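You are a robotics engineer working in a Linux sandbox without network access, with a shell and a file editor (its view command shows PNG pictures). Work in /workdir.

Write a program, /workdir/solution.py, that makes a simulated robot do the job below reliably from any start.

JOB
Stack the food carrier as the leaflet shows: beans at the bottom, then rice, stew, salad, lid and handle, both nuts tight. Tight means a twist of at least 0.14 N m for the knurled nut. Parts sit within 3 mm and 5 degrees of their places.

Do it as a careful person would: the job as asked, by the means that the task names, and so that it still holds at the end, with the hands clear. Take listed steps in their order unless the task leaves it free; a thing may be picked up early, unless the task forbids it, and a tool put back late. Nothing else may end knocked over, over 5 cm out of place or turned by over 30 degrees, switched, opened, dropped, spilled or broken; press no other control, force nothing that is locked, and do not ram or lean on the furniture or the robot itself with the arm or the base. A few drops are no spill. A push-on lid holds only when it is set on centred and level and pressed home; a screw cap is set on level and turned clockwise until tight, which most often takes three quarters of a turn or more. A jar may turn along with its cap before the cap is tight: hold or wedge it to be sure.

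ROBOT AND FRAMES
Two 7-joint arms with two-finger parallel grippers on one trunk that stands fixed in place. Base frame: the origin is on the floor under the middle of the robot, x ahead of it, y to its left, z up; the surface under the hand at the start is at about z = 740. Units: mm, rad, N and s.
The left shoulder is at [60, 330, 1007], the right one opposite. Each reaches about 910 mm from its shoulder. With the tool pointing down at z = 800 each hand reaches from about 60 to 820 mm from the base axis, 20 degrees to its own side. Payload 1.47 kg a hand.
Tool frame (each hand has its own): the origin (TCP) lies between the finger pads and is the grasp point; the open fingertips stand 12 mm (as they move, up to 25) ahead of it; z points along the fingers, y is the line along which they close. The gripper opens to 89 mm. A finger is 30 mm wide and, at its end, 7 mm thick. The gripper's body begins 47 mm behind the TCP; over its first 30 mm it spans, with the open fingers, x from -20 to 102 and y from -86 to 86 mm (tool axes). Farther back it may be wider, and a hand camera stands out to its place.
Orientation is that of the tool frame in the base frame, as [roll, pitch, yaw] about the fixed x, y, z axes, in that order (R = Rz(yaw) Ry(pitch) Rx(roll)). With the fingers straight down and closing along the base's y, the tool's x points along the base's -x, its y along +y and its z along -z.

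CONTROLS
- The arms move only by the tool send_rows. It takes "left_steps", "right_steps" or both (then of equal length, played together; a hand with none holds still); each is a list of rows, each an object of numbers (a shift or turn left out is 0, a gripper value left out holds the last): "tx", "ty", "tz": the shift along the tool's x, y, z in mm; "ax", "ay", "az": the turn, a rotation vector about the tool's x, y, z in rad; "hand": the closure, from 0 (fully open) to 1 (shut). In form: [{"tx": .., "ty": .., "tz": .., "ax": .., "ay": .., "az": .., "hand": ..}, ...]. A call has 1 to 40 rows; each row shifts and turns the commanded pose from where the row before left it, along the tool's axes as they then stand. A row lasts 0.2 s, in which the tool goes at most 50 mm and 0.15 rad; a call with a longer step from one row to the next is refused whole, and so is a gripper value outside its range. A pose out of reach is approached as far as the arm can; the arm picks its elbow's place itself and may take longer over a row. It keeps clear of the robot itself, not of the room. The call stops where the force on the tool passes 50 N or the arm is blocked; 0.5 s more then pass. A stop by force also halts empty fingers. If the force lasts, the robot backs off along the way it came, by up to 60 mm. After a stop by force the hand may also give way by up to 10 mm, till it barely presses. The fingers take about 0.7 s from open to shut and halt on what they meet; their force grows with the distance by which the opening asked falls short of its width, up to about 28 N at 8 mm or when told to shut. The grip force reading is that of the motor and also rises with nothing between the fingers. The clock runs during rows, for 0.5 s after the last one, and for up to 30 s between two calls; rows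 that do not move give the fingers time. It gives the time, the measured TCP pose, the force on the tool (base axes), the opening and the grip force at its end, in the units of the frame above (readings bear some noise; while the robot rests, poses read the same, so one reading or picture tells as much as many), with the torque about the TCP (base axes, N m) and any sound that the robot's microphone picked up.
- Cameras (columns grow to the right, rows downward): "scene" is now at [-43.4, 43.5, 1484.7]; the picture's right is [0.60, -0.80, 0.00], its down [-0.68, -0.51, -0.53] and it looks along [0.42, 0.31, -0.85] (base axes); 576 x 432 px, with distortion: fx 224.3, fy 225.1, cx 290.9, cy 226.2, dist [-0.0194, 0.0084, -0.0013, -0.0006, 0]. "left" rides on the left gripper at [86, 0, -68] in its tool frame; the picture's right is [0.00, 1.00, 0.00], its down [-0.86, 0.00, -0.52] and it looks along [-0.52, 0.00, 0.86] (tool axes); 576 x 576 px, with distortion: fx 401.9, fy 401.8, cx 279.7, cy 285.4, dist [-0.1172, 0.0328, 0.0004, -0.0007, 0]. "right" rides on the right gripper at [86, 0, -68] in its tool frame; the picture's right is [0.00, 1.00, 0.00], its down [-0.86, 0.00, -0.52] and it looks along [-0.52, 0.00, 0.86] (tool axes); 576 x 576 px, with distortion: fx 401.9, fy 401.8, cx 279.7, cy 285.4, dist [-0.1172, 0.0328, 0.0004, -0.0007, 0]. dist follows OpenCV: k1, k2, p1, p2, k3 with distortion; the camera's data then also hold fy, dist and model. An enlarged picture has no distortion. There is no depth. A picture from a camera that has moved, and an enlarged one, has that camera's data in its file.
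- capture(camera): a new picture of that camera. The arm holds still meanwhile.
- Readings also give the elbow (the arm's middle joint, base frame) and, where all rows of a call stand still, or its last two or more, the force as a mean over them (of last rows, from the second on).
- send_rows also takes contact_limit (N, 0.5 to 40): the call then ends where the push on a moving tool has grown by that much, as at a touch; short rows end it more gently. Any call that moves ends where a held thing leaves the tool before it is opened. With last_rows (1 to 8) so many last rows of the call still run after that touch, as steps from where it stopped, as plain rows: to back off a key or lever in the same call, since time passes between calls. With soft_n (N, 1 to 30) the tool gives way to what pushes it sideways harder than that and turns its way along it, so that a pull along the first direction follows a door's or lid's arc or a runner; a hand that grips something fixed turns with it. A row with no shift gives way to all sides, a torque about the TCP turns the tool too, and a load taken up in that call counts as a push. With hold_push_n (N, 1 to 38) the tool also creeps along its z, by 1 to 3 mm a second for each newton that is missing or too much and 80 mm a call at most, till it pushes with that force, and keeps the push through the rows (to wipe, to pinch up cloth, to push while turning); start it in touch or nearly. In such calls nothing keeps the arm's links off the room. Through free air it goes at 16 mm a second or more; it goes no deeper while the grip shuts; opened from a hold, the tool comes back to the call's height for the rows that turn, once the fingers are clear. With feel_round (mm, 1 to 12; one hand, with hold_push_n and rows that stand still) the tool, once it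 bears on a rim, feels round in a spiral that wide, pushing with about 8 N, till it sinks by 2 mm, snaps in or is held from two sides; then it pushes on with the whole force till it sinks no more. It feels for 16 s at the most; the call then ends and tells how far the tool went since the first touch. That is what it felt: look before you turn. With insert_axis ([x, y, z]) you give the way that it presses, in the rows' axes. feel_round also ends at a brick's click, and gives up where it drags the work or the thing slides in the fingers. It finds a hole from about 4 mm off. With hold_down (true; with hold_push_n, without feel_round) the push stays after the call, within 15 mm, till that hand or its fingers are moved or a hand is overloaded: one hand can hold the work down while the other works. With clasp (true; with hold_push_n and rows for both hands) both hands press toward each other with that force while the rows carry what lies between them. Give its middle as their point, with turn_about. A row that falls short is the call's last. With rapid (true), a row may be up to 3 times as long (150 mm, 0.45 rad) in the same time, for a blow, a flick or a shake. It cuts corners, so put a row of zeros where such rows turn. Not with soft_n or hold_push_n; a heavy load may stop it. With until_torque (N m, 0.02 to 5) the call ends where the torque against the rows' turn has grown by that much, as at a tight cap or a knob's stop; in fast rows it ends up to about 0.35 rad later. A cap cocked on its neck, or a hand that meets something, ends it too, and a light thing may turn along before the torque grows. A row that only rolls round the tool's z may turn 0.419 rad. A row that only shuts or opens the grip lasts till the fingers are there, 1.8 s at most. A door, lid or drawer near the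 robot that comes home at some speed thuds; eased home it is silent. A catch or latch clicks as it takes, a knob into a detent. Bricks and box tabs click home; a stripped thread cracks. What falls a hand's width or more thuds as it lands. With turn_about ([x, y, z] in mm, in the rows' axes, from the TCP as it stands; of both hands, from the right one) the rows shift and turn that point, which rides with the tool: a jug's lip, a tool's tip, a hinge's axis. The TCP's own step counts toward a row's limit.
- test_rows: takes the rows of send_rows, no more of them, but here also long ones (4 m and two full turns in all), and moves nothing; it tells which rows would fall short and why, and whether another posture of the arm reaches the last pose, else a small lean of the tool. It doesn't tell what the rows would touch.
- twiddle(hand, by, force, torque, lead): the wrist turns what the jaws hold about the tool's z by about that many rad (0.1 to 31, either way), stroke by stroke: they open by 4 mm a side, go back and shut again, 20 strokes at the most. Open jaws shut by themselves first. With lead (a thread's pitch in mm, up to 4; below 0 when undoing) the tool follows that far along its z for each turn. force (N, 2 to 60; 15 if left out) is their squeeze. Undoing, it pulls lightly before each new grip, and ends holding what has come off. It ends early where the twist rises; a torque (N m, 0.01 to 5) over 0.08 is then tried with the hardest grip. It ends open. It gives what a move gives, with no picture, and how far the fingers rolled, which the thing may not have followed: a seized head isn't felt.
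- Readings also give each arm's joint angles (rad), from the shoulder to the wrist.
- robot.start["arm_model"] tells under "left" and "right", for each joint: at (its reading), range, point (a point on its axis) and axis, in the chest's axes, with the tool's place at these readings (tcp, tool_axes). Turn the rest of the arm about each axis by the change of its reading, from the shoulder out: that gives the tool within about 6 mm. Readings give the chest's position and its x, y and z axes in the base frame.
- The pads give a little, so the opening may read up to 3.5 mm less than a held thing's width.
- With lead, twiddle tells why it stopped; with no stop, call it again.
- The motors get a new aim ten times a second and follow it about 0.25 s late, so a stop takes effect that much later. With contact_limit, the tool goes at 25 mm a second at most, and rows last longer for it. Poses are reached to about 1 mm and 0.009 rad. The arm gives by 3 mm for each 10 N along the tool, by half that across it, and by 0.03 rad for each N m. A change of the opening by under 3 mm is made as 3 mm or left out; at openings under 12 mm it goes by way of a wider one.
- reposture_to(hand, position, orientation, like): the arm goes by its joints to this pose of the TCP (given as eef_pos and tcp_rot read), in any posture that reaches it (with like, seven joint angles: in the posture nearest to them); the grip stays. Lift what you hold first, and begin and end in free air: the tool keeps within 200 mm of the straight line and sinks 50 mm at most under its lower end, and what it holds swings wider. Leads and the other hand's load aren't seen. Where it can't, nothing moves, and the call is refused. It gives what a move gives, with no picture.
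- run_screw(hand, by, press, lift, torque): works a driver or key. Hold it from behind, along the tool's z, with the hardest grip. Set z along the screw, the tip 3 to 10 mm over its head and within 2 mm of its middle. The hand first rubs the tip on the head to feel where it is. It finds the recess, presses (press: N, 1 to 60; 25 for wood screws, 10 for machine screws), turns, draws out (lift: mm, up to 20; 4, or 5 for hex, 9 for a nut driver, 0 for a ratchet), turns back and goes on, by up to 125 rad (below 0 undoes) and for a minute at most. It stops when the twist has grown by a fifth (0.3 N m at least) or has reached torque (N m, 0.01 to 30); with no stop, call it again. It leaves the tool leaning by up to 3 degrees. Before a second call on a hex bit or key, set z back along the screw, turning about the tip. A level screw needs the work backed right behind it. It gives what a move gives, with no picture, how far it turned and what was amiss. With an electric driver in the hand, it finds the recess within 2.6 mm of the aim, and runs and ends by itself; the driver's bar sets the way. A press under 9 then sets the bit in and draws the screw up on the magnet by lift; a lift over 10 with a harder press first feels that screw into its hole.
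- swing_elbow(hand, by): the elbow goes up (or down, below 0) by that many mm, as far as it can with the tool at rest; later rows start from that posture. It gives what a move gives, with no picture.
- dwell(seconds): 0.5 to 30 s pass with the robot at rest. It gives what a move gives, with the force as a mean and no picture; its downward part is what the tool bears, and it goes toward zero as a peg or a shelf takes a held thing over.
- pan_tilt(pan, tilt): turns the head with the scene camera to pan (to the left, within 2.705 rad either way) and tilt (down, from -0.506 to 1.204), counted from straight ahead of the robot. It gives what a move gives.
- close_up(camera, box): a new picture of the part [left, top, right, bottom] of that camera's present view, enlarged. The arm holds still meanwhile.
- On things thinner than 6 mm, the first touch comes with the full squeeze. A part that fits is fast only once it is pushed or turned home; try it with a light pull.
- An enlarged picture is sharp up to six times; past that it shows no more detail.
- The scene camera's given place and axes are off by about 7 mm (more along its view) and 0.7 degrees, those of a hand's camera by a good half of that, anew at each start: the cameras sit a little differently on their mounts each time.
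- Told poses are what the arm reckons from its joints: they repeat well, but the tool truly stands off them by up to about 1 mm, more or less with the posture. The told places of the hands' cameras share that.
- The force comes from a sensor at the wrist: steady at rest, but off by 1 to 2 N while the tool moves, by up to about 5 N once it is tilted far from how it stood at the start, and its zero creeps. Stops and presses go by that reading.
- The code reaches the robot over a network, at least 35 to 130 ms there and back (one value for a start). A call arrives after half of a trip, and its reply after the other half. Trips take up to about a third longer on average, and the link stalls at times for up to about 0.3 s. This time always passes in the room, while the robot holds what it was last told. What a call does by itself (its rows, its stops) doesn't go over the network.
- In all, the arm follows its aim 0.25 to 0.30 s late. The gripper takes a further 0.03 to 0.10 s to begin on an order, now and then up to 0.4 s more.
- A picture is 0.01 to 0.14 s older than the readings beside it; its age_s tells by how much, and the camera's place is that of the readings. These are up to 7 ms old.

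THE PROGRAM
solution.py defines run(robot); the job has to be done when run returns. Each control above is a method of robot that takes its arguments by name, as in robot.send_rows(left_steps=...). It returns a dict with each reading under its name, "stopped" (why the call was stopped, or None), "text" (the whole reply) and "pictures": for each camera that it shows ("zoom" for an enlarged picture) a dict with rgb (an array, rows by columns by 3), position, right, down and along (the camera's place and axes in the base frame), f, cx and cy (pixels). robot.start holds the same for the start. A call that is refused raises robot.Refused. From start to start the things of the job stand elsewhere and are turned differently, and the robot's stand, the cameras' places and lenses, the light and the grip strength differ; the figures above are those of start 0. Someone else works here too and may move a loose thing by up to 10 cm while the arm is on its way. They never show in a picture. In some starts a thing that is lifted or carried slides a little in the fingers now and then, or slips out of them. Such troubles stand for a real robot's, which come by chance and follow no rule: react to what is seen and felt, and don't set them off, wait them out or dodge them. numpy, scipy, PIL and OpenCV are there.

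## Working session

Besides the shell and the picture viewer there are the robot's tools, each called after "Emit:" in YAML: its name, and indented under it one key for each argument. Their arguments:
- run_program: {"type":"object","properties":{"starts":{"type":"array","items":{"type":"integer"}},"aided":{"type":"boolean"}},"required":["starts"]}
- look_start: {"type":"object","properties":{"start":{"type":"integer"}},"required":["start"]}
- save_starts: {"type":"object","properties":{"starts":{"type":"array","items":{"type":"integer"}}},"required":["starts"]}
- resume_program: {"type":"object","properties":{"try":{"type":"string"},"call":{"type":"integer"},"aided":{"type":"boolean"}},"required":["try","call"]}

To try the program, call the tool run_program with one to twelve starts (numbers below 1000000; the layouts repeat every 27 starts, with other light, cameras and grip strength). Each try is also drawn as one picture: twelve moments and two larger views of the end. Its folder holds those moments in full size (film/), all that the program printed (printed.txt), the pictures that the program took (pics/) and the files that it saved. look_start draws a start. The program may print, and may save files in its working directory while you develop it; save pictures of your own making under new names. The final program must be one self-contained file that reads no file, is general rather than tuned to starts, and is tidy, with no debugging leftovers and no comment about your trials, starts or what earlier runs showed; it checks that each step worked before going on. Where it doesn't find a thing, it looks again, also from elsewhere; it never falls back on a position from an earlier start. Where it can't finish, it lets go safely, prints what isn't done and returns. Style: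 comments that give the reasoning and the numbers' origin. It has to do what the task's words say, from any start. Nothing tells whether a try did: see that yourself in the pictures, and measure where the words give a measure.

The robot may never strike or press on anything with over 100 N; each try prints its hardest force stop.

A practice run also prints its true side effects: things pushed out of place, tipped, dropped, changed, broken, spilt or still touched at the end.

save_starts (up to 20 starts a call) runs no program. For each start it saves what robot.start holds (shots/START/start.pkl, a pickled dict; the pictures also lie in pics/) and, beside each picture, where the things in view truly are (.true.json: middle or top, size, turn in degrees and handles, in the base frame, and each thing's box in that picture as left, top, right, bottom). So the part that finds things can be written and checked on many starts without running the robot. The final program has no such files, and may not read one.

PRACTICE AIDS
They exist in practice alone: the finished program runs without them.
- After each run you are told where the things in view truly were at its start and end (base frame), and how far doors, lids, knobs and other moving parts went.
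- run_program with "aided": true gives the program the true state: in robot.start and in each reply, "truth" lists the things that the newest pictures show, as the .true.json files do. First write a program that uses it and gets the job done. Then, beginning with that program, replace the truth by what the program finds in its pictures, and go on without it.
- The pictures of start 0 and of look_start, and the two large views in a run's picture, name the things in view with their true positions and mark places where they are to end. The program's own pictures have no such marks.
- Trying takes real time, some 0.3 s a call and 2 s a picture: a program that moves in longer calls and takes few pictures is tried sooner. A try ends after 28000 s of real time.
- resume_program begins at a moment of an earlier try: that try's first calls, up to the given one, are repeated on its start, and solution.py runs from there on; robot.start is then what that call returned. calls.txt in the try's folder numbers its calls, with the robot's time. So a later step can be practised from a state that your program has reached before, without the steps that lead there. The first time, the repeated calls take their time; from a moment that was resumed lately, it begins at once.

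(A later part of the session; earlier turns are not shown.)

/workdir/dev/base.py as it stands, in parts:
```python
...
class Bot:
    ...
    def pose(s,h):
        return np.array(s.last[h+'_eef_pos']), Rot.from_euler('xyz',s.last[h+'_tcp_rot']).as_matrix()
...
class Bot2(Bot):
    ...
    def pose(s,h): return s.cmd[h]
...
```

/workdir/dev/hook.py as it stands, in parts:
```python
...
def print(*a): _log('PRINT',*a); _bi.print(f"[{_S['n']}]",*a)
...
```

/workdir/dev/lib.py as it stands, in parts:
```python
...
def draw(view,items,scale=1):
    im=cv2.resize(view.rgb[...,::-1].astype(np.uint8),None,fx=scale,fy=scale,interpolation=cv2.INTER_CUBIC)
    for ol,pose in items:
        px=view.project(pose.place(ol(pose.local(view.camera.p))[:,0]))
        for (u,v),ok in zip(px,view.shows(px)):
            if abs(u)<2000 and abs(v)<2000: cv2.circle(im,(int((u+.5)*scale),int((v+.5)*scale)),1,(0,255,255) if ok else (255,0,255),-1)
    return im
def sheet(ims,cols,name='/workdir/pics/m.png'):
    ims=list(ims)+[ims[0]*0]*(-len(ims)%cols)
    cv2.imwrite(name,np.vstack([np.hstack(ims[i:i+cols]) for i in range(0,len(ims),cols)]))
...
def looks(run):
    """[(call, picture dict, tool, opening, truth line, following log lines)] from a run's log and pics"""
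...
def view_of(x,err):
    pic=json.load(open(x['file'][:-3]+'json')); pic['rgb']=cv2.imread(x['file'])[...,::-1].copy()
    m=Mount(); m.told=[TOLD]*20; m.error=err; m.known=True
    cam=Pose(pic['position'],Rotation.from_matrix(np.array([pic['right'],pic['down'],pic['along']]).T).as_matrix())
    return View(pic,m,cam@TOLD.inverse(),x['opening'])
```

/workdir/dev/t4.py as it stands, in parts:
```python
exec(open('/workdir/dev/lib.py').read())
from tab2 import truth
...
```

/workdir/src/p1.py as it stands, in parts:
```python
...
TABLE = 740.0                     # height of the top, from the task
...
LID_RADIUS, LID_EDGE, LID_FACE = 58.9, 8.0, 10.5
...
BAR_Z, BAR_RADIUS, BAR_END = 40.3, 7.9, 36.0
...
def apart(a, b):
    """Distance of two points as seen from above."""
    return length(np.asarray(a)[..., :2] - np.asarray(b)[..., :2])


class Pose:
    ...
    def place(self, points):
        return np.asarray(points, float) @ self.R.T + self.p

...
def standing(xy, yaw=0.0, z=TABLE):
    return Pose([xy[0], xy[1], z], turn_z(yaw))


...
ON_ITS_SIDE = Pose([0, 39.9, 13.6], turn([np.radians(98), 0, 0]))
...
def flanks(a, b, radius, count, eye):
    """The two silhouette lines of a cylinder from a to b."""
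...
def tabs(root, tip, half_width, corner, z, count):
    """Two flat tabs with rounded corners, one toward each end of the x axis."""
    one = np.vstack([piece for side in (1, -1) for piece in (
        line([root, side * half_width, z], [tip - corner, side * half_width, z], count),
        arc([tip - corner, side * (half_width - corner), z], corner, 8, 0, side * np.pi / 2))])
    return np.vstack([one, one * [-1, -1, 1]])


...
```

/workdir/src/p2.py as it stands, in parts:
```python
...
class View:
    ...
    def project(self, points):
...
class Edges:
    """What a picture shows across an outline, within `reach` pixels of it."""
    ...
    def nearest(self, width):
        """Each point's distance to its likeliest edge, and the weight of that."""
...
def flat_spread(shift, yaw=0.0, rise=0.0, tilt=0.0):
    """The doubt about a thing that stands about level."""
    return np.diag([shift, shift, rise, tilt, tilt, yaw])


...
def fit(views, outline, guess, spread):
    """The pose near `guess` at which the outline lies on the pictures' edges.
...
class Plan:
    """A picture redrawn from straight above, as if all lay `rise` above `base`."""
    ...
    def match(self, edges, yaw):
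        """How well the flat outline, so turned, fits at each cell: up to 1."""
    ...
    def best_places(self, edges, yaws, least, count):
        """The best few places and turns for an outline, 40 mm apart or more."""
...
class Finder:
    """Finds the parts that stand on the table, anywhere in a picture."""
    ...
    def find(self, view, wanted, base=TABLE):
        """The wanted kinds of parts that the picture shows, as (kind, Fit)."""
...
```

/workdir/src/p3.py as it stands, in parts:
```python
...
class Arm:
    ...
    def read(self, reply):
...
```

```bash
cd /workdir && sed -n 381,720p src/p4.py
```

```text
        for seat in self.settings(name, in_hand):
            low = self.frame @ seat @ in_hand.inverse()
            high = low.raised(ROD_TOP + 8 - seat.p[2])
            tools = [low.raised(by) for by in np.linspace(0, high.p[2] - low.p[2], 6)]
            ease = self.ease(tools, GRIPS[kind(name)][0 if kind(name) == "nut" else 1],
                             [name, *self.stack])
            if ease > best[0] and low.tilt < (0.5 if name == "handle" else 0.12):
                best = (ease, seat)
        return best

    def best_grasp(self, name):
        """The grasp that suits both ends of the way; failing that, its start."""
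        def merit(tool):
            ease = self.ease([tool, self.arm.drawn_in(tool.backed(40))], self.opening, [name])
            if ease < 0:
                return -np.inf
            onward = self.best_setting(name, tool.inverse() @ self.places[name])[0]
            return ease - 30 * tool.tilt + (onward if onward >= 0 else -100)

        tool = max(self.grasps(name), key=merit)
        if merit(tool) == -np.inf:
            raise Trouble(f"the {kind(name)} is out of the hand's reach")
        return self.places[name].inverse() @ tool

    def pick(self, name):
        """Close the fingers on a part; tells the grasp, in the part's frame."""
        arm, expected = self.arm, self.places[name]
        self.width, self.opening = GRIP_BY_THE_ENDS if has_fallen(expected) else GRIPS[kind(name)]
        self.last_seen, grasp = expected.p, self.best_grasp(name)
        over = (expected @ grasp).backed(40)
        self.travel(arm.drawn_in(over.at_height(max(over.p[2], self.cruising_height()))), self.opening)
        self.refresh(self.look())
        if name not in self.places or apart(self.places[name].p, expected.p) > 15:
            raise Trouble(f"the {kind(name)} isn't where it was")
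        # From just above, where the fingers are still clear of it, look once more.
        self.travel(arm.drawn_in((self.places[name] @ grasp).backed(40)), low=True)
        spread = flat_spread(2.5, 0.03 * (kind(name) not in ROUND), 0.7)
        result = fit([self.look()], OUTLINES[kind(name)], self.places.pop(name), spread)
        if not result.good(0.66, 0.25):
            raise Trouble(f"the {kind(name)} isn't where it was")
        tool = result.pose @ grasp
        arm.go(arm.drawn_in(tool.backed(30)), 10.0)
        if arm.feel(tool, 5.0, 4.0) and tool.local(arm.pose.p)[2] < -4:
            self.let_go()
            raise Trouble(f"the fingers met something on their way to the {kind(name)}")
        arm.follow([arm.aim])
        arm.grip(0.0)
        if abs(arm.opening - self.width) > 3.0:
            self.let_go()
            raise Trouble(f"the fingers didn't close on the {kind(name)}")
        self.held, self.in_hand = name, grasp.inverse()
        return grasp

    # ------------------------------------------------------------ carrying
    def stances(self, spot, seat):
        """How the load might be stood on a spot: if it can, turned as it is to be set on."""
        arm, part = self.arm, self.arm.aim @ self.in_hand
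        if has_fallen(part):
            # Within 30 degrees of upright, the handle rocks onto its heavy strap.
            upright, turned = (arm.posed(spot, *how).R @ self.in_hand.R for how in ((0.0, 1.0), (1.5, 0.0)))
            pose = Pose(spot, upright if upright[2, 2] > 0.85 else turned)
            return [pose.raised(TABLE - pose.place(SKINS["handle"])[:, 2].min())]
        if seat:
            return [standing(spot, (self.frame @ seat).yaw)]
        if kind(self.held) in ROUND:
            return [standing(spot, part.yaw + arm.azimuth(spot) - arm.azimuth(part.p))]
        # Ears across the arm's direction leave the choice of either side.
        return [standing(spot, arm.azimuth(spot) + side * np.pi / 2) for side in (1, -1)]

    def free_spot(self):
        """A pose beside the carrier in which the load can stand."""
        arm, part = self.arm, self.arm.aim @ self.in_hand
        seat = self.best_setting(self.held, self.in_hand)[1]
        spots = [standing(self.frame.p + radius * heading(angle)).p
                 for radius in range(160, 341, 30) for angle in np.arange(0, 2 * np.pi, 0.2)]
        spots = [spot for spot in spots if 330 < apart(spot, arm.shoulder) < 670
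                 and cv2.pointPolygonTest(self.ground, spot[:2].tolist(), False) > 0]
        best = (-1.0, part)
        for spot in sorted(spots, key=lambda spot: apart(spot, part.p) + 2 * apart(spot, self.frame.p)):
            for pose in self.stances(spot, seat):
                column = [(pose @ self.in_hand.inverse()).raised(by) for by in range(0, 221, 55)]
                if all(map(arm.can_take, column)):
                    gap = self.clearance(column, self.opening)
                    if gap > best[0] + 2:
                        best = (gap, pose)
            if best[0] >= 25:
                break
        return best[1]

    def carry(self, grasp):
        """Bring the load up beside the carrier, checking on the way that the grip holds.

        Over free table it is carried low, as one carries what might spill.
        False if it can't be set on the carrier in this grip.
        """
        arm, name = self.arm, self.held

        def check():
            self.look()
            slid = self.in_hand.local(PADS * UP)[2] - grasp.place(PADS * UP)[2]
            if slid > 3.5:        # sag and the pads' give account for up to 2 mm
                raise Trouble(f"the {kind(name)} has slid in the fingers")

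        self.spot = self.free_spot()
        arm.go(arm.drawn_in(arm.aim.raised(16)), 5.0)
        check()
        tool = self.spot @ self.in_hand.inverse()
        way = arm.between(arm.aim, tool.raised(16), 24.0)
        if self.clearance(way) > 8:
            arm.run(way)
            check()
        if not self.best_setting(name, self.in_hand)[1]:
            return False
        self.travel(arm.drawn_in(tool.at_height(self.cruising_height())))
        check()
        return True

    # ------------------------------------------------------------ putting down
    def let_go(self):
        """Open, and draw the fingers straight back out of the way."""
        arm, self.held = self.arm, None
        arm.grip(self.opening)
        arm.go(arm.drawn_in(arm.aim.backed(34)), 12.0)

    def set_down(self):
        """Stand the load on its spot, gently: the grip may be failing."""
        arm, tool = self.arm, self.spot @ self.in_hand.inverse()
        way = arm.aim.step_to(tool)
        if length(way[:2]) > 20 or way[2] < -70 or length(way[3:]) > 0.3:
            # A pan that has swung down in the fingers hangs up to 70 mm lower.
            self.travel(tool.raised(70), low=True, step=12.0)
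        arm.feel(tool.raised(-3), 3.0, 4.0)
        self.last_seen = self.spot.p
        self.let_go()

    def line_up(self, seat, height):
        """Bring the load over its seat, its underside at this height in the frame."""
        arm, target = self.arm, self.frame @ seat.at_height(height)
        self.travel(target @ self.in_hand.inverse())
        for _ in range(3):
            self.look()
            marks = self.marks()
            if apart((arm.pose @ self.in_hand).place(marks), target.place(marks)).max() < 0.9:
                return
            arm.go(target @ self.in_hand.inverse(), 3.0)

    def marks(self):
        """The points of the load that have to be over their places: its holes, or its middle."""
        name = kind(self.held)
        return [[0, 0, 0]] if name in ROUND else [[side * ROD_X, 0, HOLE_Z[name]] for side in (1, -1)]

    def lower(self, seat, rest, stages):
        """Feel the load down till it rests at this height in the frame.

        Each stage is a height, a step and a force.  Where the load catches it
        is lifted off, levelled and shifted a little, each time another way.
        """
        arm, nudge, catches = self.arm, np.zeros(3), 0

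        def tool(height):
            return (self.frame @ seat.at_height(height) @ self.in_hand.inverse()).shifted(nudge)

        def reached():
            marks = np.array(self.marks())
            return (self.frame.local((arm.pose @ self.in_hand).place(marks)) - marks)[:, 2].max()

        for number, (height, step, force) in enumerate(stages):
            while True:
                arm.feel(tool(height), step, force)
                if number == 0 and self.held != "lid":
                    self.look()   # an ear on a rod's tip may just tip the load in the fingers
                stuck_at = reached()
                if stuck_at < max(height, rest) + 2.0:
                    break
                arm.go(arm.aim.raised(4), 4.0)
                catches += 1
                if catches > 9:
                    raise Trouble(f"the {kind(self.held)} sticks {stuck_at - rest:.0f} mm over its seat")
                self.look()
                # Steps of 2.4 rad spread evenly over the holes' play.
                nudge = 0.57 * np.sqrt(catches) * heading(2.4 * catches)
                arm.go(tool(stuck_at + 3), 3.0)

    def put_on(self, name):
        """Set the load on the carrier."""
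        seat = self.best_setting(name, self.in_hand)[1]
        self.sight_rod(seat)
        rest = NUT_START if kind(name) == "nut" else seat.p[2]
        stages = [(rest - 2, 1.2, 4.0 if name == "handle" else 6.0)]
        if name in PANS:
            # Slowly over the rods' ends: a miss shows as a touch before it can
            # cock the pan in the fingers, which takes about 4 N on an ear.
            stages[:0] = [(THREAD_END - 3 - HOLE_Z[name], 1.2, 3.0), (rest + 9, 5.0, 5.0)]
        self.line_up(seat, rest + 12 if name == "lid" else ROD_TOP + 4 - HOLE_Z[kind(name)])
        self.lower(seat, rest, stages)
        if name in PANS:
            self.draw_nearer()
        self.stack[name], self.last_seen = seat.at_height(rest), self.frame.place(seat.p)
        self.let_go()

    def draw_nearer(self):
        """With a pan still in the grip, slide the carrier in till a nut can be set on either rod."""
        arm = self.arm
        tools = [arm.posed(self.frame.place([side * ROD_X, 0, ROD_TOP + 46])) for side in (1, -1)]
        need = max(length(arm.drawn_in(tool).p - tool.p) for tool in tools)
        if need > 0:
            shift = -(need + 3) * heading(arm.azimuth(self.frame.p))
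            arm.go(arm.aim.shifted(shift), 2.0)
            self.places["frame"] = self.frame.shifted(shift)

    # ------------------------------------------------------------ the nuts
    def sight_nut(self, name):
        """Measure the nut under the hand from two sides, as the wrist rolls back."""
        arm, views, guess = self.arm, [], self.frame @ self.stack[name]
        for roll in (min(arm.attitude(arm.aim)[0], 0.0), STROKE):
            arm.spin(roll)
            views.append(self.look())
            views[-1].hide(self.frame @ self.stack["handle"], [BLOCKS["handle"][1].skin()])
        result = best_fit(views, nut_outline, ((guess.raised(by), flat_spread(2.0, 0.0, 2.5, 0.02))
                                               for by in (0, 5, -5, 10)), 0.7)
        if not result.good(0.55, 0.25):
            raise Trouble("the nut isn't where it was")
        # The turning fingers draw the carrier about a little.
        self.places["frame"] = self.frame.shifted((result.pose.p - guess.p) * [1, 1, 0])
        self.stack[name] = self.stack[name].raised(result.pose.p[2] - guess.p[2])
        return standing(result.pose.p, z=result.pose.p[2])

    def tighten(self, zero):
        """Turn the gripped nut on in small steps; tells the greatest twist that it bore.

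        After a stop by torque the wrist springs back, which loosens the nut, so
        the last turn is a plain one.  The fingers slip on the knurl before
        anything can come to harm; 0.6 rad take them over its next ridge.
        """
        arm, most = self.arm, 0.0
        for _ in range(12):
            arm.follow([arm.aim @ Pose([0, 0, 0], turn_z(0.05))])
            most = max(most, arm.moment[2] - zero)
            if most > AMPLE:
                break
        return most

    def screw(self, name):
        """Turn a nut down its rod till it is tight."""
        arm, bottom = self.arm, TABLE + SEATS[name][2]

        def tool(tips):
            point = standing(self.frame.place(self.stack[name].p), z=bottom + tips).p
            return arm.posed(point + finger_reach(2 * NUT_RADIUS) * UP,
                             np.clip(arm.attitude(arm.aim)[0], -STROKE, STROKE))

        # Opened by just 2.5 mm a side, the fingers turn clear of the handle's bar.
        loose, seated = 2 * NUT_RADIUS + 5, False
        self.travel(tool(34), loose)
        for stroke in range(20):      # the 6.5 turns of thread take nine
            nut, zero = self.sight_nut(name), arm.moment[2]
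            gap = nut.p[2] - bottom
            if gap > NUT_START - SEATS[name][2] + 3:
                self.places[name] = nut
                del self.stack[name]
                raise Trouble("the nut hasn't sunk on to its thread")
            # Fingertips 5 mm over the strap cover the knurl all the way down.
            if stroke == 0 or apart(arm.pose.p, nut.p) > 1.2:
                arm.feel(tool(5), 4.0, 5.0)
            arm.grip(0.0)
            # The pictures give the gap to about 1.5 mm; a nut that binds higher isn't home.
            if seated and self.tighten(zero) >= TIGHT and gap < 2.5:
                return self.let_go()
            # A stop comes 0.25 s late: near the end, turn slowly.
            seated = arm.spin(-STROKE, Arm.ROW_ROLL if gap > 1.8 else 0.1, until_torque=SEATED)
            arm.grip(loose)
        raise Trouble("the nut doesn't get tight")

    # ------------------------------------------------------------ the whole
    def bring(self, name):
        """Bring a loose part to its seat, taking a new grip on the way if need be."""
        for _ in range(4):
            self.search(name)
            if self.carry(self.pick(name)):
                return self.put_on(name)
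            self.set_down()
        raise Trouble(f"no grip on the {kind(name)} suits its seat")

    def assemble(self, name):
        """Bring a part and look at the outcome, again and again till it is in place."""
        self.last_seen = None
        for attempt in range(10):
            try:
                if self.held:
                    self.set_down()
                if attempt and self.inspect(name):
                    if kind(name) == "nut":
                        self.screw(name)
                    return True
                self.bring(name)
            except Trouble as trouble:
                print(f"{name}: {trouble}")
                if self.held and self.arm.opening < self.width - 2.0:
                    self.last_seen, self.held = (self.arm.pose @ self.in_hand).p, None
        return False

    def work(self, done):
        """Do the job, and enter each part in `done` once it is seen to be in place."""
        self.survey()
        for name in SEATS:
            # Each inspection measures the carrier for the next part, but screwing moves it.
            if name in (PANS[0], "nut 2"):
                self.measure_carrier()
            if self.assemble(name):
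                done.append(name)
            elif kind(name) != "nut":     # only the second nut doesn't rest on the part before it
                return

    def withdraw(self):
        """Leave the load on the table, if there is one, and take the hand away."""
        arm = self.arm
        if self.held:
            self.set_down()
        self.travel(arm.posed(arm.at(0.3, 380, TABLE + 360)))


def run(robot):
    other, job, done = Arm(robot, "right"), Job(robot), []
    aside = other.posed(other.at(0.1, 280, TABLE + 360), other.attitude(other.aim)[0])
    for step in (lambda: other.go(aside, 45.0), lambda: job.work(done), job.withdraw):
        try:
            step()
        except (Trouble, robot.Refused) as trouble:
            print(trouble)
    undone = [name for name in SEATS if name not in done]
    print("Not done: " + ", ".join(undone) if undone else "The carrier is stacked and both nuts are tight.")
```

```bash
cd /workdir && cat dev/hook.py; echo ------; cat dev/sum.py; echo ------; cat dev/lib.py; echo -----; cat dev/tr.py; ls runs | tail -20
```

```text
# ======== DEV HOOK (not in the final file)
import pickle as _pk, sys as _sys, time as _time, traceback as _tb, builtins as _bi
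np.set_printoptions(suppress=True,precision=2,linewidth=200)
_LOG=open('log.txt','w',buffering=1); _S=dict(n=0,clock=0,truth={},job=None,ov=0)
def _log(*a): _bi.print(f"[{_S['n']:3d} {_S['clock']:5.0f}]",*a,file=_LOG)
def print(*a): _log('PRINT',*a); _bi.print(f"[{_S['n']}]",*a)
_NM={'black bean pan':'beans','white rice pan':'rice','red stew pan':'stew','green salad pan':'salad','carrier frame':'frame','carrier lid':'lid','carrying handle':'handle','knurled nut':'nut'}
class _Spy:
    def __init__(s,r): s._r=r; s.start=r.start; s.Refused=r.Refused
    def __getattr__(s,k):
        f=getattr(s._r,k)
        def g(**a):
            o=f(**a); _S['n']+=1; _S['clock']=o.get('clock',_S['clock'])
            if k in('capture','close_up'):
                if 'truth' in o: _log('   truth',' '.join(f"{_NM[t['name']]}({t['centre'][0]:.0f},{t['centre'][1]:.0f},{t['foot_top_z'][0]:.0f},y{t['yaw']:.0f},t{t['tilt']:.0f})" for t in o['truth'] if t['name'] in _NM))
            else:
                rows=a.get('left_steps',[]); e={x:y for x,y in a.items() if 'steps' not in x}
                _log(k,len(rows),e or '',o['left_eef_pos'],'J7',o['left_joint angles'][6],'F',o['left_force'],'M',o['left_moment'],'w',o['left_grip_width'],(o['stopped'] or '').replace('stopped in ','').replace(' (left hand)','').replace('the force on the tool changed by as much as was asked','TOUCH').replace('the commanded pose now lies on the row\'s line, as far along as the tool got',''))
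            return o
        return g
_fit=fit
def fit(views,outline,guess,spread):
    r=_fit(views,outline,guess,spread); fr=_sys._getframe(1)
    if fr.f_code.co_name=='best_fit': fr=fr.f_back
    who=fr.f_code.co_name
    if who not in('guesses','find','calibrate') and (who!='refresh' or r.quality<.6 or length(r.pose.p-guess.p)>2):
        nm=fr.f_locals.get('name',''); d=r.pose.p-guess.p
        _log(f'   fit {who} {nm} q{r.quality:.2f} s{r.seen:.2f} at',r.pose.p.round(1),f'yaw{np.degrees(r.pose.yaw):.1f} tilt{np.degrees(r.pose.tilt):.1f} d',d.round(1),np.degrees(turn_vector(r.pose.R@guess.R.T)).round(1),f"ov{_S['ov']}")
        if (who!='refresh' or r.quality<.6) and (who!='see_load' or _S.get('lastov')!=_S['n'] or r.quality>.7):
            _S['lastov']=_S['n']
            ims=[]
            for v in views:
                im=np.ascontiguousarray(v.rgb[...,::-1].astype(np.uint8)); px=v.project(r.pose.place(outline(r.pose.local(v.camera.p))[:,0]))
                for (a,b),ok in zip(px,v.shows(px)):
                    if 0<=a<575 and 0<=b<575: im[int(round(b)),int(round(a))]=(0,255,255) if ok else (255,0,255)
                ims.append(im)
            cv2.imwrite(f"ov{_S['ov']}.jpg",np.hstack(ims),[1,92])
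        _S['ov']+=1
    return r
def _trace(name):
    f=getattr(Job,name)
    def g(s,*a,**k):
        _S['job']=s; _log('>>',name,*[x for x in a if isinstance(x,(str,float,int))])
        if name=='assemble': _pk.dump(_state(s),open(f"state_{a[0].replace(' ','')}.pkl",'wb'))
        o=f(s,*a,**k)
        if name=='survey': _log('mount',s.arm.mount.error[:3],s.arm.mount.error[3:]*1000,{k:v.p[:2].round().tolist() for k,v in s.places.items()})
        if name in('inspect','assemble','screw'): _log('<<',name,o if not isinstance(o,Pose) else (o.p,o.tilt))
        if name=='inspect' and a[0] in s.stack: _log('   rel',s.stack[a[0]].p-SEATS[a[0]],np.degrees(s.stack[a[0]].tilt))
        return o
    setattr(Job,name,g)
def _state(s):
    P=lambda d:{k:(v.p,v.R) for k,v in d.items()}; m=s.arm.mount.on_tool()
    return dict(n=_S['n'],places=P(s.places),stack=P(s.stack),err=s.arm.mount.error,told=(m.p,m.R),finder=s.finder.__dict__,ground=s.ground)
def _restore(robot,path):
    d=_pk.load(open(path,'rb')); st=dict(robot.start)
    if 'arm_model' not in st: st['arm_model']=_pk.load(open('/workdir/shots/0/start.pkl','rb'))['arm_model']
    st.update(robot.dwell(seconds=.5)); robot.start=st
    j=Job(robot); P=lambda d:{k:Pose(*v) for k,v in d.items()}
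    j.places,j.stack,j.ground=P(d['places']),P(d['stack']),d['ground']; m=j.arm.mount; m.error,m.known,m.told=d['err'],True,[Pose(*d['told'])]*20
    j.finder=Finder.__new__(Finder); j.finder.__dict__.update(d['finder']); _S['n']=d['n']+1
    return j
for _n in ('survey','pick','carry','set_down','sight_rod','line_up','lower','inspect','screw','assemble','let_go','withdraw'):
    if hasattr(Job,_n): _trace(_n)
_run=run
def run(robot):
    try: _run(_Spy(robot))
    except Exception: _log(_tb.format_exc()); raise
------
import sys,re,glob
for f in sorted(glob.glob(f'/workdir/runs/{sys.argv[1]}_start*/log.txt'),key=lambda f:int(f.split('start')[1].split('/')[0])):
    L=open(f).read().split('\n'); o=f.split('/')[3][9:]+':'; part=None; stage=None; D={}
    for l in L:
        m=re.search(r'>> (\w+) ?(.*)',l)
        if m:
            stage=m[1]
            if stage=='assemble': part=m[2]; D[part]=d=dict(touch=0,q=1,lu=0,st=0,tw=[],rel='',rq=1,pick=0)
            if stage=='pick': d['pick']+=1
        if not part: continue
        if stage=='lower' and 'TOUCH' in l: d['touch']+=1
        if stage=='line_up' and 'send_rows' in l: d['lu']+=1
        m=re.search(r'fit see_load.* q([\d.]+)',l)
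        if m: d['last']=float(m[1]); d['best']=max(d.get('best',0),d['last'])
        elif 'best' in d and 'fit' not in l: d['q']=min(d['q'],d.pop('best'))
        m=re.search(r'fit sight_rod.* q([\d.]+)',l)
        if m: d['rq']=min(d['rq'],float(m[1]))
        if 'until_torque' in l:
            d['st']+=1
            if 'row' in l.split(' w ')[1]: d['tw'].append(re.search(r'M \[.*, (.*)\]',l)[1])
    for p,d in D.items(): o+=f" {p[:2]}{p[-1] if p[0]=='n' else ''}[p{d['pick']} l{d['lu']} t{d['touch']} q{d['q']:.2f} r{d['rq']:.2f}"+(f" s{d['st']} {' '.join(d['tw'])}" if d['st'] else '')+']'
    print(o.replace('0.','.'))
------
import sys,pickle,time,glob,os; sys.path.insert(0,'/workdir')
exec(''.join(open(f).read() for f in sorted(glob.glob('/workdir/src/p*.py'))))
np.set_printoptions(suppress=True,precision=2,linewidth=170)
NM={'black bean pan':'beans','white rice pan':'rice','red stew pan':'stew','green salad pan':'salad','carrier frame':'frame','carrier lid':'lid','carrying handle':'handle','knurled nut':'nut','food carrier leaflet':'leaflet'}
def tpose(t):
    n=NM[t['name']]; P=standing(t['centre'],np.radians(t['yaw'])+(np.pi/2 if n=='leaflet' else 0),t['foot_top_z'][0]); return P.shifted(-96.5*P.R[:,0]) if n=='leaflet' else P
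def survey(s,run='010'):
    d=pickle.load(open(f'/workdir/runs/{run}_start{s}/survey.pkl','rb')); m=Mount()
    V=[View(x['pic'],m,Pose(x['p'],x['R']),x['opening']) for x in d['shots']]
    return m,V,[t for t in d['truth'] if t['name'] in NM],d['shoulder']
def draw(view,items,scale=1):
    im=cv2.resize(view.rgb[...,::-1].astype(np.uint8),None,fx=scale,fy=scale,interpolation=cv2.INTER_CUBIC)
    for ol,pose in items:
        px=view.project(pose.place(ol(pose.local(view.camera.p))[:,0]))
        for (u,v),ok in zip(px,view.shows(px)):
            if abs(u)<2000 and abs(v)<2000: cv2.circle(im,(int((u+.5)*scale),int((v+.5)*scale)),1,(0,255,255) if ok else (255,0,255),-1)
    return im
def sheet(ims,cols,name='/workdir/pics/m.png'):
    ims=list(ims)+[ims[0]*0]*(-len(ims)%cols)
    cv2.imwrite(name,np.vstack([np.hstack(ims[i:i+cols]) for i in range(0,len(ims),cols)]))
def pmap(f,xs):
    from multiprocessing import Pool
    cv2.setNumThreads(1)
    with Pool(2) as p:
        for o in p.imap(f,xs): print(o)
import re,json
def looks(run):
    """[(call, picture dict, tool, opening, truth line, following log lines)] from a run's log and pics"""
    L=open(f'/workdir/runs/{run}/log.txt').read().split('\n'); pics=sorted(glob.glob(f'/workdir/runs/{run}/pics/*_left.png'))[1:]
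    calls=[int(l.split()[0]) for l in open(f'/workdir/runs/{run}/calls.txt') if 'capture' in l]
    out=[]; by={}
    for l in L:
        m=re.match(r'\[ *(\d+) ',l)
        if m: by.setdefault(int(m[1]),[]).append(l)
    for c,f in zip(calls,pics):
        w=[re.search(r' w ([\d.]+)',l) for k in range(c) for l in by.get(k,[])]; w=float([x for x in w if x][-1][1])
        out.append(dict(call=c,file=f,opening=w,lines=by.get(c,[])))
    m=[l for l in L if '] mount' in l][0]; v=re.findall(r'\[([-\d. e]+)\]',m)[1:3]
    err=np.r_[np.array(v[0].split(),float),np.array(v[1].split(),float)/1000]
    return out,err
_s=pickle.load(open('/workdir/shots/0/start.pkl','rb')); _p=_s['pictures']['left']
TOLD=Pose(_s['left_eef_pos'],Rotation.from_euler('xyz',_s['left_tcp_rot']).as_matrix()).inverse()@Pose(_p['position'],Rotation.from_matrix(np.array([_p['right'],_p['down'],_p['along']]).T).as_matrix())
def view_of(x,err):
    pic=json.load(open(x['file'][:-3]+'json')); pic['rgb']=cv2.imread(x['file'])[...,::-1].copy()
    m=Mount(); m.told=[TOLD]*20; m.error=err; m.known=True
    cam=Pose(pic['position'],Rotation.from_matrix(np.array([pic['right'],pic['down'],pic['along']]).T).as_matrix())
    return View(pic,m,cam@TOLD.inverse(),x['opening'])
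-----
import sys,re,glob
for f in sorted(sum([glob.glob(f'/workdir/runs/{r}_start*/log.txt') for r in sys.argv[1:]],[]),key=lambda f:(f.split('/')[3][:3],int(f.split('start')[1].split('/')[0]))):
    L=open(f).read().split('\n'); stage=None; z=None; o=[]
    for l in L:
        m=re.search(r'>> (\w+)',l)
        if m: stage=m[1]
        m=re.search(r'send_rows \d+ .*?\[([-\d.]+), ([-\d.]+), ([-\d.]+)\] J7',l)
        if m: z=float(m[3])
        if 'PRINT' in l and 'both nuts' not in l: o.append(f"{l[1:4].strip()}:{stage}@{z:.0f} "+l.split('PRINT ')[1][:60].replace('stopped in ','').replace('the ',''))
    print(f.split('/')[3],' | '.join(o))
011_start8
012_start2
012_start24
013_start24
014_start0
014_start1
014_start13
014_start29
014_start41
014_start51
015_start29
015_start30
015_start31
015_start32
015_start33
015_start34
015_start38
015_start46
015_start50
015_start51
```

```bash
cd /workdir && ls dev; ls runs | head -50; grep -n "" runs/015_start46/log.txt | sed -n '/\[19[0-9] /,/\[22[0-9] /p' | cut -c1-220 | head -70
```

```text
b1.py
b2.py
b3.py
base.py
crop.py
e1.py
e2.py
e3.py
e4.py
e5.py
e6.py
ed.py
h1.py
h2.py
hook.py
kin0.py
lib.py
mv.py
plot.py
s1.py
sum.py
t1.py
t2.py
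t3.py
t4.py
t5.py
t6.py
t7.py
t8.py
t9.py
tr.py
vis0.py
x1.pkl
x2.pkl
z1.py
z2.py
z3.py
002_start1
004_start1
005_start1
006_start1
007_start1
008_start1
009_start0
009_start12
009_start24
010_start0
010_start1
010_start10
010_start11
010_start2
010_start3
010_start4
010_start5
010_start6
010_start7
010_start8
010_start9
011_start0
011_start13
011_start14
011_start2
011_start24
011_start8
012_start2
012_start24
013_start24
014_start0
014_start1
014_start13
014_start29
014_start41
014_start51
015_start29
015_start30
015_start31
015_start32
015_start33
015_start34
015_start38
015_start46
015_start50
015_start51
334:[190   269]    truth frame(691,332,740,y-57,t0) beans(689,332,745,y-57,t0) rice(689,332,785,y-57,t0) stew(690,333,825,y-57,t0) salad(691,332,865,y-57,t0) lid(692,332,905,y6,t0) handle(540,396,740,y-103,t0) nut(659,-6
335:[190   269]    fit pick handle q0.93 s1.00 at [540.1 397.5 740.3] yaw77.3 tilt0.0 d [ 0.2 -0.9  0.3] [0.  0.  0.1] ov81
336:[191   270] send_rows 2  [539.6, 397.3, 817.6] J7 1.691 F [-0.5, 0.1, -0.1] M [-0.02, -0.07, 0.0] w 35.5 
337:[192   272] send_rows 6 {'contact_limit': 4.0} [540.1, 396.4, 787.7] J7 1.74 F [-0.5, 0.0, -0.2] M [0.0, -0.07, 0.01] w 35.5 
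338:[193   273] send_rows 1  [539.8, 396.6, 787.5] J7 1.74 F [-0.6, 0.1, -0.1] M [-0.01, -0.07, 0.01] w 35.5 
339:[194   274] send_rows 1  [539.8, 396.6, 787.5] J7 1.74 F [-0.7, 0.3, 0.3] M [-0.15, -0.05, -0.01] w 15.7 
340:[194   274] >> carry
341:[195   276] send_rows 5  [539.9, 397.2, 803.4] J7 1.716 F [-0.5, -0.1, -2.3] M [0.02, -0.06, 0.0] w 15.7 
342:[196   276]    truth frame(691,332,740,y-57,t0) beans(689,332,745,y-57,t0) rice(689,332,785,y-57,t0) stew(690,333,825,y-57,t0) salad(691,332,865,y-57,t0) lid(692,332,905,y6,t0) handle(540,397,756,y-103,t0) nut(659,-6
343:[196   276]    fit see_load handle q0.88 s0.59 at [540.1 397.9 756.2] yaw77.3 tilt0.3 d [-0.   0.3  0.1] [ 0.2  0.2 -0. ] ov82
344:[197   277] send_rows 28  [540.0, 396.5, 895.4] J7 1.59 F [-0.2, -0.3, -0.3] M [0.04, -0.02, 0.0] w 0.0 row 5: the held thing left the tool; the commanded pose is now the measured one
345:[197   277] PRINT handle: stopped in row 5 (left hand): the held thing left the tool
346:[198   281] send_rows 15  [450.2, 385.0, 1120.2] J7 0.695 F [-0.1, 0.3, 0.1] M [-0.02, -0.01, -0.04] w 88.3 
347:[199   281]    truth frame(691,332,740,y-57,t0) beans(689,332,745,y-57,t0) rice(689,332,785,y-57,t0) stew(690,333,825,y-57,t0) salad(691,332,865,y-57,t0) lid(692,332,905,y6,t0) handle(580,386,734,y-103,t98) nut(659,-
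348:[200   285] send_rows 10  [484.2, 725.8, 1119.2] J7 0.648 F [-0.7, 0.3, 0.1] M [-0.04, -0.07, -0.04] w 88.3 
349:[201   285]    truth frame(691,332,740,y-57,t0) beans(689,332,745,y-57,t0) rice(689,332,785,y-57,t0) stew(690,333,825,y-57,t0) salad(691,332,865,y-57,t0) lid(692,332,905,y6,t0) handle(580,386,734,y-103,t98) nut(659,-
350:[202   289] send_rows 10  [634.0, 416.6, 1120.4] J7 0.613 F [-0.6, 0.3, 0.1] M [-0.02, -0.07, -0.03] w 88.3 
351:[203   289]    truth frame(691,332,740,y-57,t0) beans(689,332,745,y-57,t0) rice(689,332,785,y-57,t0) stew(690,333,825,y-57,t0) salad(691,332,865,y-57,t0) lid(692,332,905,y6,t0) handle(580,386,734,y-103,t98) nut(659,-
352:[204   293] send_rows 10  [582.9, 77.2, 1120.1] J7 0.559 F [-0.6, 0.5, 0.1] M [-0.05, -0.07, -0.01] w 88.3 
353:[205   293]    truth frame(691,332,740,y-57,t0) beans(689,332,745,y-57,t0) rice(689,332,785,y-57,t0) stew(690,333,825,y-57,t0) salad(691,332,865,y-57,t0) lid(692,332,905,y6,t0) handle(580,386,734,y-103,t98) nut(659,-
354:[206   296] send_rows 7  [485.3, 265.8, 1119.8] J7 0.716 F [-0.6, -0.2, 0.2] M [0.03, -0.05, 0.01] w 88.3 
355:[207   296]    truth frame(691,332,740,y-57,t0) beans(689,332,745,y-57,t0) rice(689,332,785,y-57,t0) stew(690,333,825,y-57,t0) salad(691,332,865,y-57,t0) lid(692,332,905,y6,t0) handle(580,386,734,y-103,t98) nut(659,-
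356:[208   300] send_rows 8  [447.2, 516.9, 1119.0] J7 0.801 F [-0.8, 0.2, 0.3] M [-0.02, -0.06, -0.04] w 88.3 
357:[209   300]    truth frame(691,332,740,y-57,t0) beans(689,332,745,y-57,t0) rice(689,332,785,y-57,t0) stew(690,333,825,y-57,t0) salad(691,332,865,y-57,t0) lid(692,332,905,y6,t0) handle(580,386,734,y-103,t98) nut(659,-
358:[210   303] send_rows 8  [307.8, 763.4, 1119.9] J7 0.805 F [-0.6, 0.0, 0.3] M [0.0, -0.06, -0.05] w 88.3 
359:[211   303]    truth frame(691,332,740,y-57,t0) beans(689,332,745,y-57,t0) rice(689,332,785,y-57,t0) stew(690,333,825,y-57,t0) salad(691,332,865,y-57,t0) lid(692,332,905,y6,t0) handle(580,386,734,y-103,t98) nut(659,-
360:[212   307] send_rows 11  [674.3, 665.8, 1119.8] J7 0.524 F [-0.7, 0.3, 0.4] M [-0.03, -0.06, -0.04] w 88.3 
361:[213   307]    truth frame(691,332,740,y-57,t0) beans(689,332,745,y-57,t0) rice(689,332,785,y-57,t0) stew(690,333,825,y-57,t0) salad(691,332,865,y-57,t0) lid(692,332,905,y6,t0) handle(580,386,734,y-103,t98) nut(659,-
362:[214   312] send_rows 13  [746.0, 190.8, 1120.6] J7 0.511 F [-0.5, 0.2, 0.2] M [-0.02, -0.05, -0.02] w 88.3 
363:[215   312]    truth frame(691,332,740,y-57,t0) beans(689,332,745,y-57,t0) rice(689,332,785,y-57,t0) stew(690,333,825,y-57,t0) salad(691,332,865,y-57,t0) lid(692,332,905,y6,t0) handle(580,386,734,y-103,t98) nut(659,-
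364:[216   316] send_rows 11  [478.8, -100.1, 1119.7] J7 0.658 F [-0.6, 0.2, -0.2] M [-0.02, -0.08, 0.03] w 88.3 
365:[217   316]    truth frame(691,332,740,y-57,t0) beans(689,332,745,y-57,t0) rice(689,332,785,y-57,t0) stew(690,333,825,y-57,t0) salad(691,332,865,y-57,t0) lid(692,332,905,y6,t0) handle(580,386,734,y-103,t98) nut(659,-
366:[217   316] PRINT handle: the handle is nowhere to be seen
367:[218   320] send_rows 13  [451.4, 384.6, 1119.5] J7 0.909 F [-0.5, 0.1, 0.1] M [-0.03, -0.06, -0.01] w 88.3 
368:[219   320]    truth frame(691,332,740,y-57,t0) beans(689,332,745,y-57,t0) rice(689,332,785,y-57,t0) stew(690,333,825,y-57,t0) salad(691,332,865,y-57,t0) lid(692,332,905,y6,t0) handle(580,386,734,y-103,t98) nut(659,-
369:[220   324] send_rows 10  [484.1, 725.7, 1119.0] J7 0.738 F [-0.7, 0.0, 0.1] M [-0.01, -0.08, -0.04] w 88.3 
```

```bash
cd /workdir && cat > dev/u1.py <<'E'
# fallen handle finder on 015_start46; and false positives on all surveys
exec(open('/workdir/dev/lib.py').read())
X,err=looks('015_start46'); sh=np.array([60,330,1007.])
V=[view_of(x,err) for x in X[:3]]; F=Finder(V,sh); ims=[]
for x in X:
    if 198<=x['call']<=217:
        v=view_of(x,err); t=time.time(); r=F.find(v,['handle'])
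        print(x['call'],f'{time.time()-t:.1f}s',[(f'q{f.quality:.2f} s{f.seen:.2f}',f.pose.place([0,0,24]).round(1),round(np.degrees(f.pose.yaw)),round(np.degrees(np.arccos(f.pose.R[2,2])))) for _,f in r])
        if len(ims)<4 and r:
            im=draw(v,[(handle_outline,f.pose) for _,f in r],3); u,w=(v.project(r[0][1].pose.p)*3).astype(int); u=np.clip(u,250,1728-250); w=np.clip(w,250,1728-250); ims.append(im[w-250:w+250,u-250:u+250])
sheet(ims,2)
E
python3 dev/u1.py
```

```text
199 2.1s []
201 2.0s []
203 2.0s []
205 2.1s []
207 2.0s []
209 2.0s []
211 2.0s []
213 2.0s []
215 2.0s []
217 1.9s []Traceback (most recent call last):
  File "/workdir/dev/u1.py", line 11, in <module>
    sheet(ims,2)
    ~~~~~^^^^^^^
  File "<string>", line 19, in sheet
IndexError: list index out of range
```

```bash
cd /workdir && cat > dev/u2.py <<'E'
exec(open('/workdir/dev/lib.py').read())
X,err=looks('015_start46'); sh=np.array([60,330,1007.])
V=[view_of(x,err) for x in X[:3]]; F=Finder(V,sh); ims=[]
for x in X:
    if x['call'] in (199,203,207,209):
        v=view_of(x,err); plan=Plan(v,TABLE,LID_EDGE)
        yaws, bar = np.arange(0, np.pi, 0.07), tabs(0, BAR_END, BAR_RADIUS, 2, 0, 10)
        P=plan.best_places(bar,yaws,0.2,12); M=np.array([plan.match(bar,y) for y in yaws]).max(0)
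        print(x['call'],[(p.p[:2].round().tolist(),round(np.degrees(p.yaw)),round(float(M[np.unravel_index(apart(plan.points,p.p).argmin(),M.shape)]),2)) for p in P])
        im=draw(v,[],3); u,w=(v.project(np.array([580,386,750.]))*3).astype(int); u=np.clip(u,250,1728-250); w=np.clip(w,250,1728-250); ims.append(im[w-250:w+250,u-250:u+250])
sheet(ims,2)
E
python3 dev/u2.py
```

```text
199 [([663.0, 344.0], 80, 0.55), ([707.0, 320.0], 80, 0.51), ([849.0, 196.0], 124, 0.47), ([801.0, 174.0], 92, 0.45), ([603.0, 384.0], 76, 0.44), ([815.0, 454.0], 88, 0.42), ([729.0, 366.0], 48, 0.39), ([815.0, 506.0], 88, 0.39), ([317.0, 276.0], 152, 0.38), ([549.0, 350.0], 80, 0.38), ([667.0, 302.0], 104, 0.38), ([365.0, 298.0], 136, 0.37)]
203 [([802.0, 291.0], 88, 0.5), ([602.0, 381.0], 76, 0.48), ([850.0, 199.0], 84, 0.46), ([892.0, 267.0], 88, 0.45), ([954.0, 575.0], 16, 0.45), ([1028.0, 209.0], 104, 0.45), ([818.0, 159.0], 88, 0.38), ([906.0, 563.0], 16, 0.38), ([842.0, 373.0], 152, 0.38), ([1004.0, 333.0], 80, 0.37), ([706.0, 381.0], 0, 0.37), ([980.0, 143.0], 160, 0.37)]
207 [([859.0, 216.0], 88, 0.5), ([659.0, 342.0], 92, 0.48), ([717.0, 288.0], 144, 0.44), ([247.0, 268.0], 16, 0.43), ([817.0, 224.0], 88, 0.42), ([815.0, 492.0], 96, 0.42), ([675.0, 300.0], 148, 0.4), ([675.0, 384.0], 88, 0.4), ([885.0, 462.0], 56, 0.4), ([343.0, 196.0], 144, 0.39), ([801.0, 162.0], 88, 0.38), ([601.0, 384.0], 76, 0.38)]
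209 [([662.0, 319.0], 84, 0.54), ([570.0, 429.0], 76, 0.51), ([760.0, 347.0], 156, 0.51), ([702.0, 283.0], 72, 0.5), ([846.0, 373.0], 156, 0.48), ([816.0, 433.0], 92, 0.42), ([656.0, 359.0], 68, 0.41), ([696.0, 391.0], 152, 0.41), ([356.0, 391.0], 136, 0.4), ([556.0, 367.0], 76, 0.39), ([602.0, 381.0], 80, 0.38), ([814.0, 479.0], 92, 0.37)]
```

View /workdir/pics/m.png

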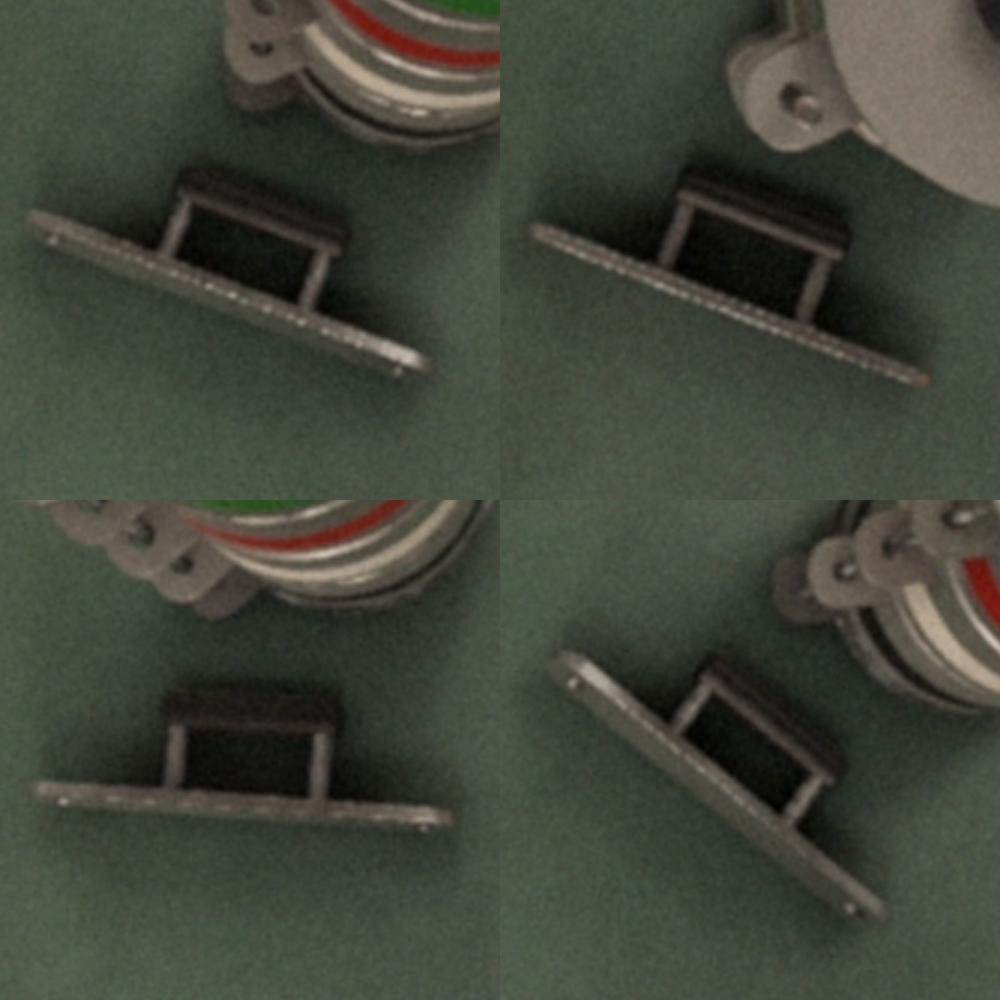

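```bash
cd /workdir && cat dev/ed.py && cat > dev/u2.py <<'E'
exec(open('/workdir/dev/lib.py').read())
X,err=looks('015_start46'); sh=np.array([60,330,1007.])
V=[view_of(x,err) for x in X[:3]]; F=Finder(V,sh); ims=[]
W=[view_of(x,err) for x in X if x['call'] in (199,203,207,209,205,211)]
g=standing([602,381],np.radians(77))@ON_ITS_SIDE
r=fit(W,handle_outline,g,flat_spread(3,.03,2,.04)); print(r.quality,r.pose.p,np.degrees(r.pose.yaw),np.degrees(np.arccos(r.pose.R[2,2])),r.pose.place([0,0,BAR_Z]),r.pose.place([0,0,24]))
for px in (30,30.5,31,31.5,32,32.5):
  o=[]
  for pr in (2.5,3,3.5,4):
    ol=lambda eye:np.vstack([flanks([x,0,10],[x,0,31],pr,10,eye) for x in (px,-px)])
    o.append(np.mean([Edges(v,ol,r.pose).nearest(1.0)[1].mean() for v in W]))
  print(px,np.array(o))
for v in W[:4]:
    im=draw(v,[(handle_outline,r.pose)],3); u,w=(v.project(np.array([580,386,750.]))*3).astype(int); u=np.clip(u,250,1728-250); w=np.clip(w,250,1728-250); ims.append(im[w-250:w+250,u-250:u+250])
sheet(ims,2)
E
python3 dev/u2.py
```

```text
def sub(s,a,b,new):
    i=s.index(a); j=s.index(b,i) if b else len(s); return s[:i]+new+s[j:]
def rep(s,a,b):
    assert s.count(a)==1,(s.count(a),a); return s.replace(a,b)
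class F:
    def __init__(s,n): s.p=f'/workdir/src/p{n}.py' if isinstance(n,int) else n; s.s=open(s.p).read()
    def rep(s,a,b): s.s=rep(s.s,a,b); return s
    def sub(s,a,b,n): s.s=sub(s.s,a,b,n); return s
    def save(s): open(s.p,'w').write(s.s)
0.6883629191321499 [556.92 392.72 754.32] 77.36931932240968 97.94743754787163 [595.87 383.99 748.75] [580.11 387.52 751.  ]Traceback (most recent call last):
  File "/workdir/dev/u2.py", line 11, in <module>
    o.append(np.mean([Edges(v,ol,r.pose).nearest(1.0)[1].mean() for v in W]))
                      ~~~~~~~~~~~~~~~~~~~~~~~~~~^^^^^
  File "<string>", line 538, in nearest
AttributeError: 'Edges' object has no attribute 'strength'
```

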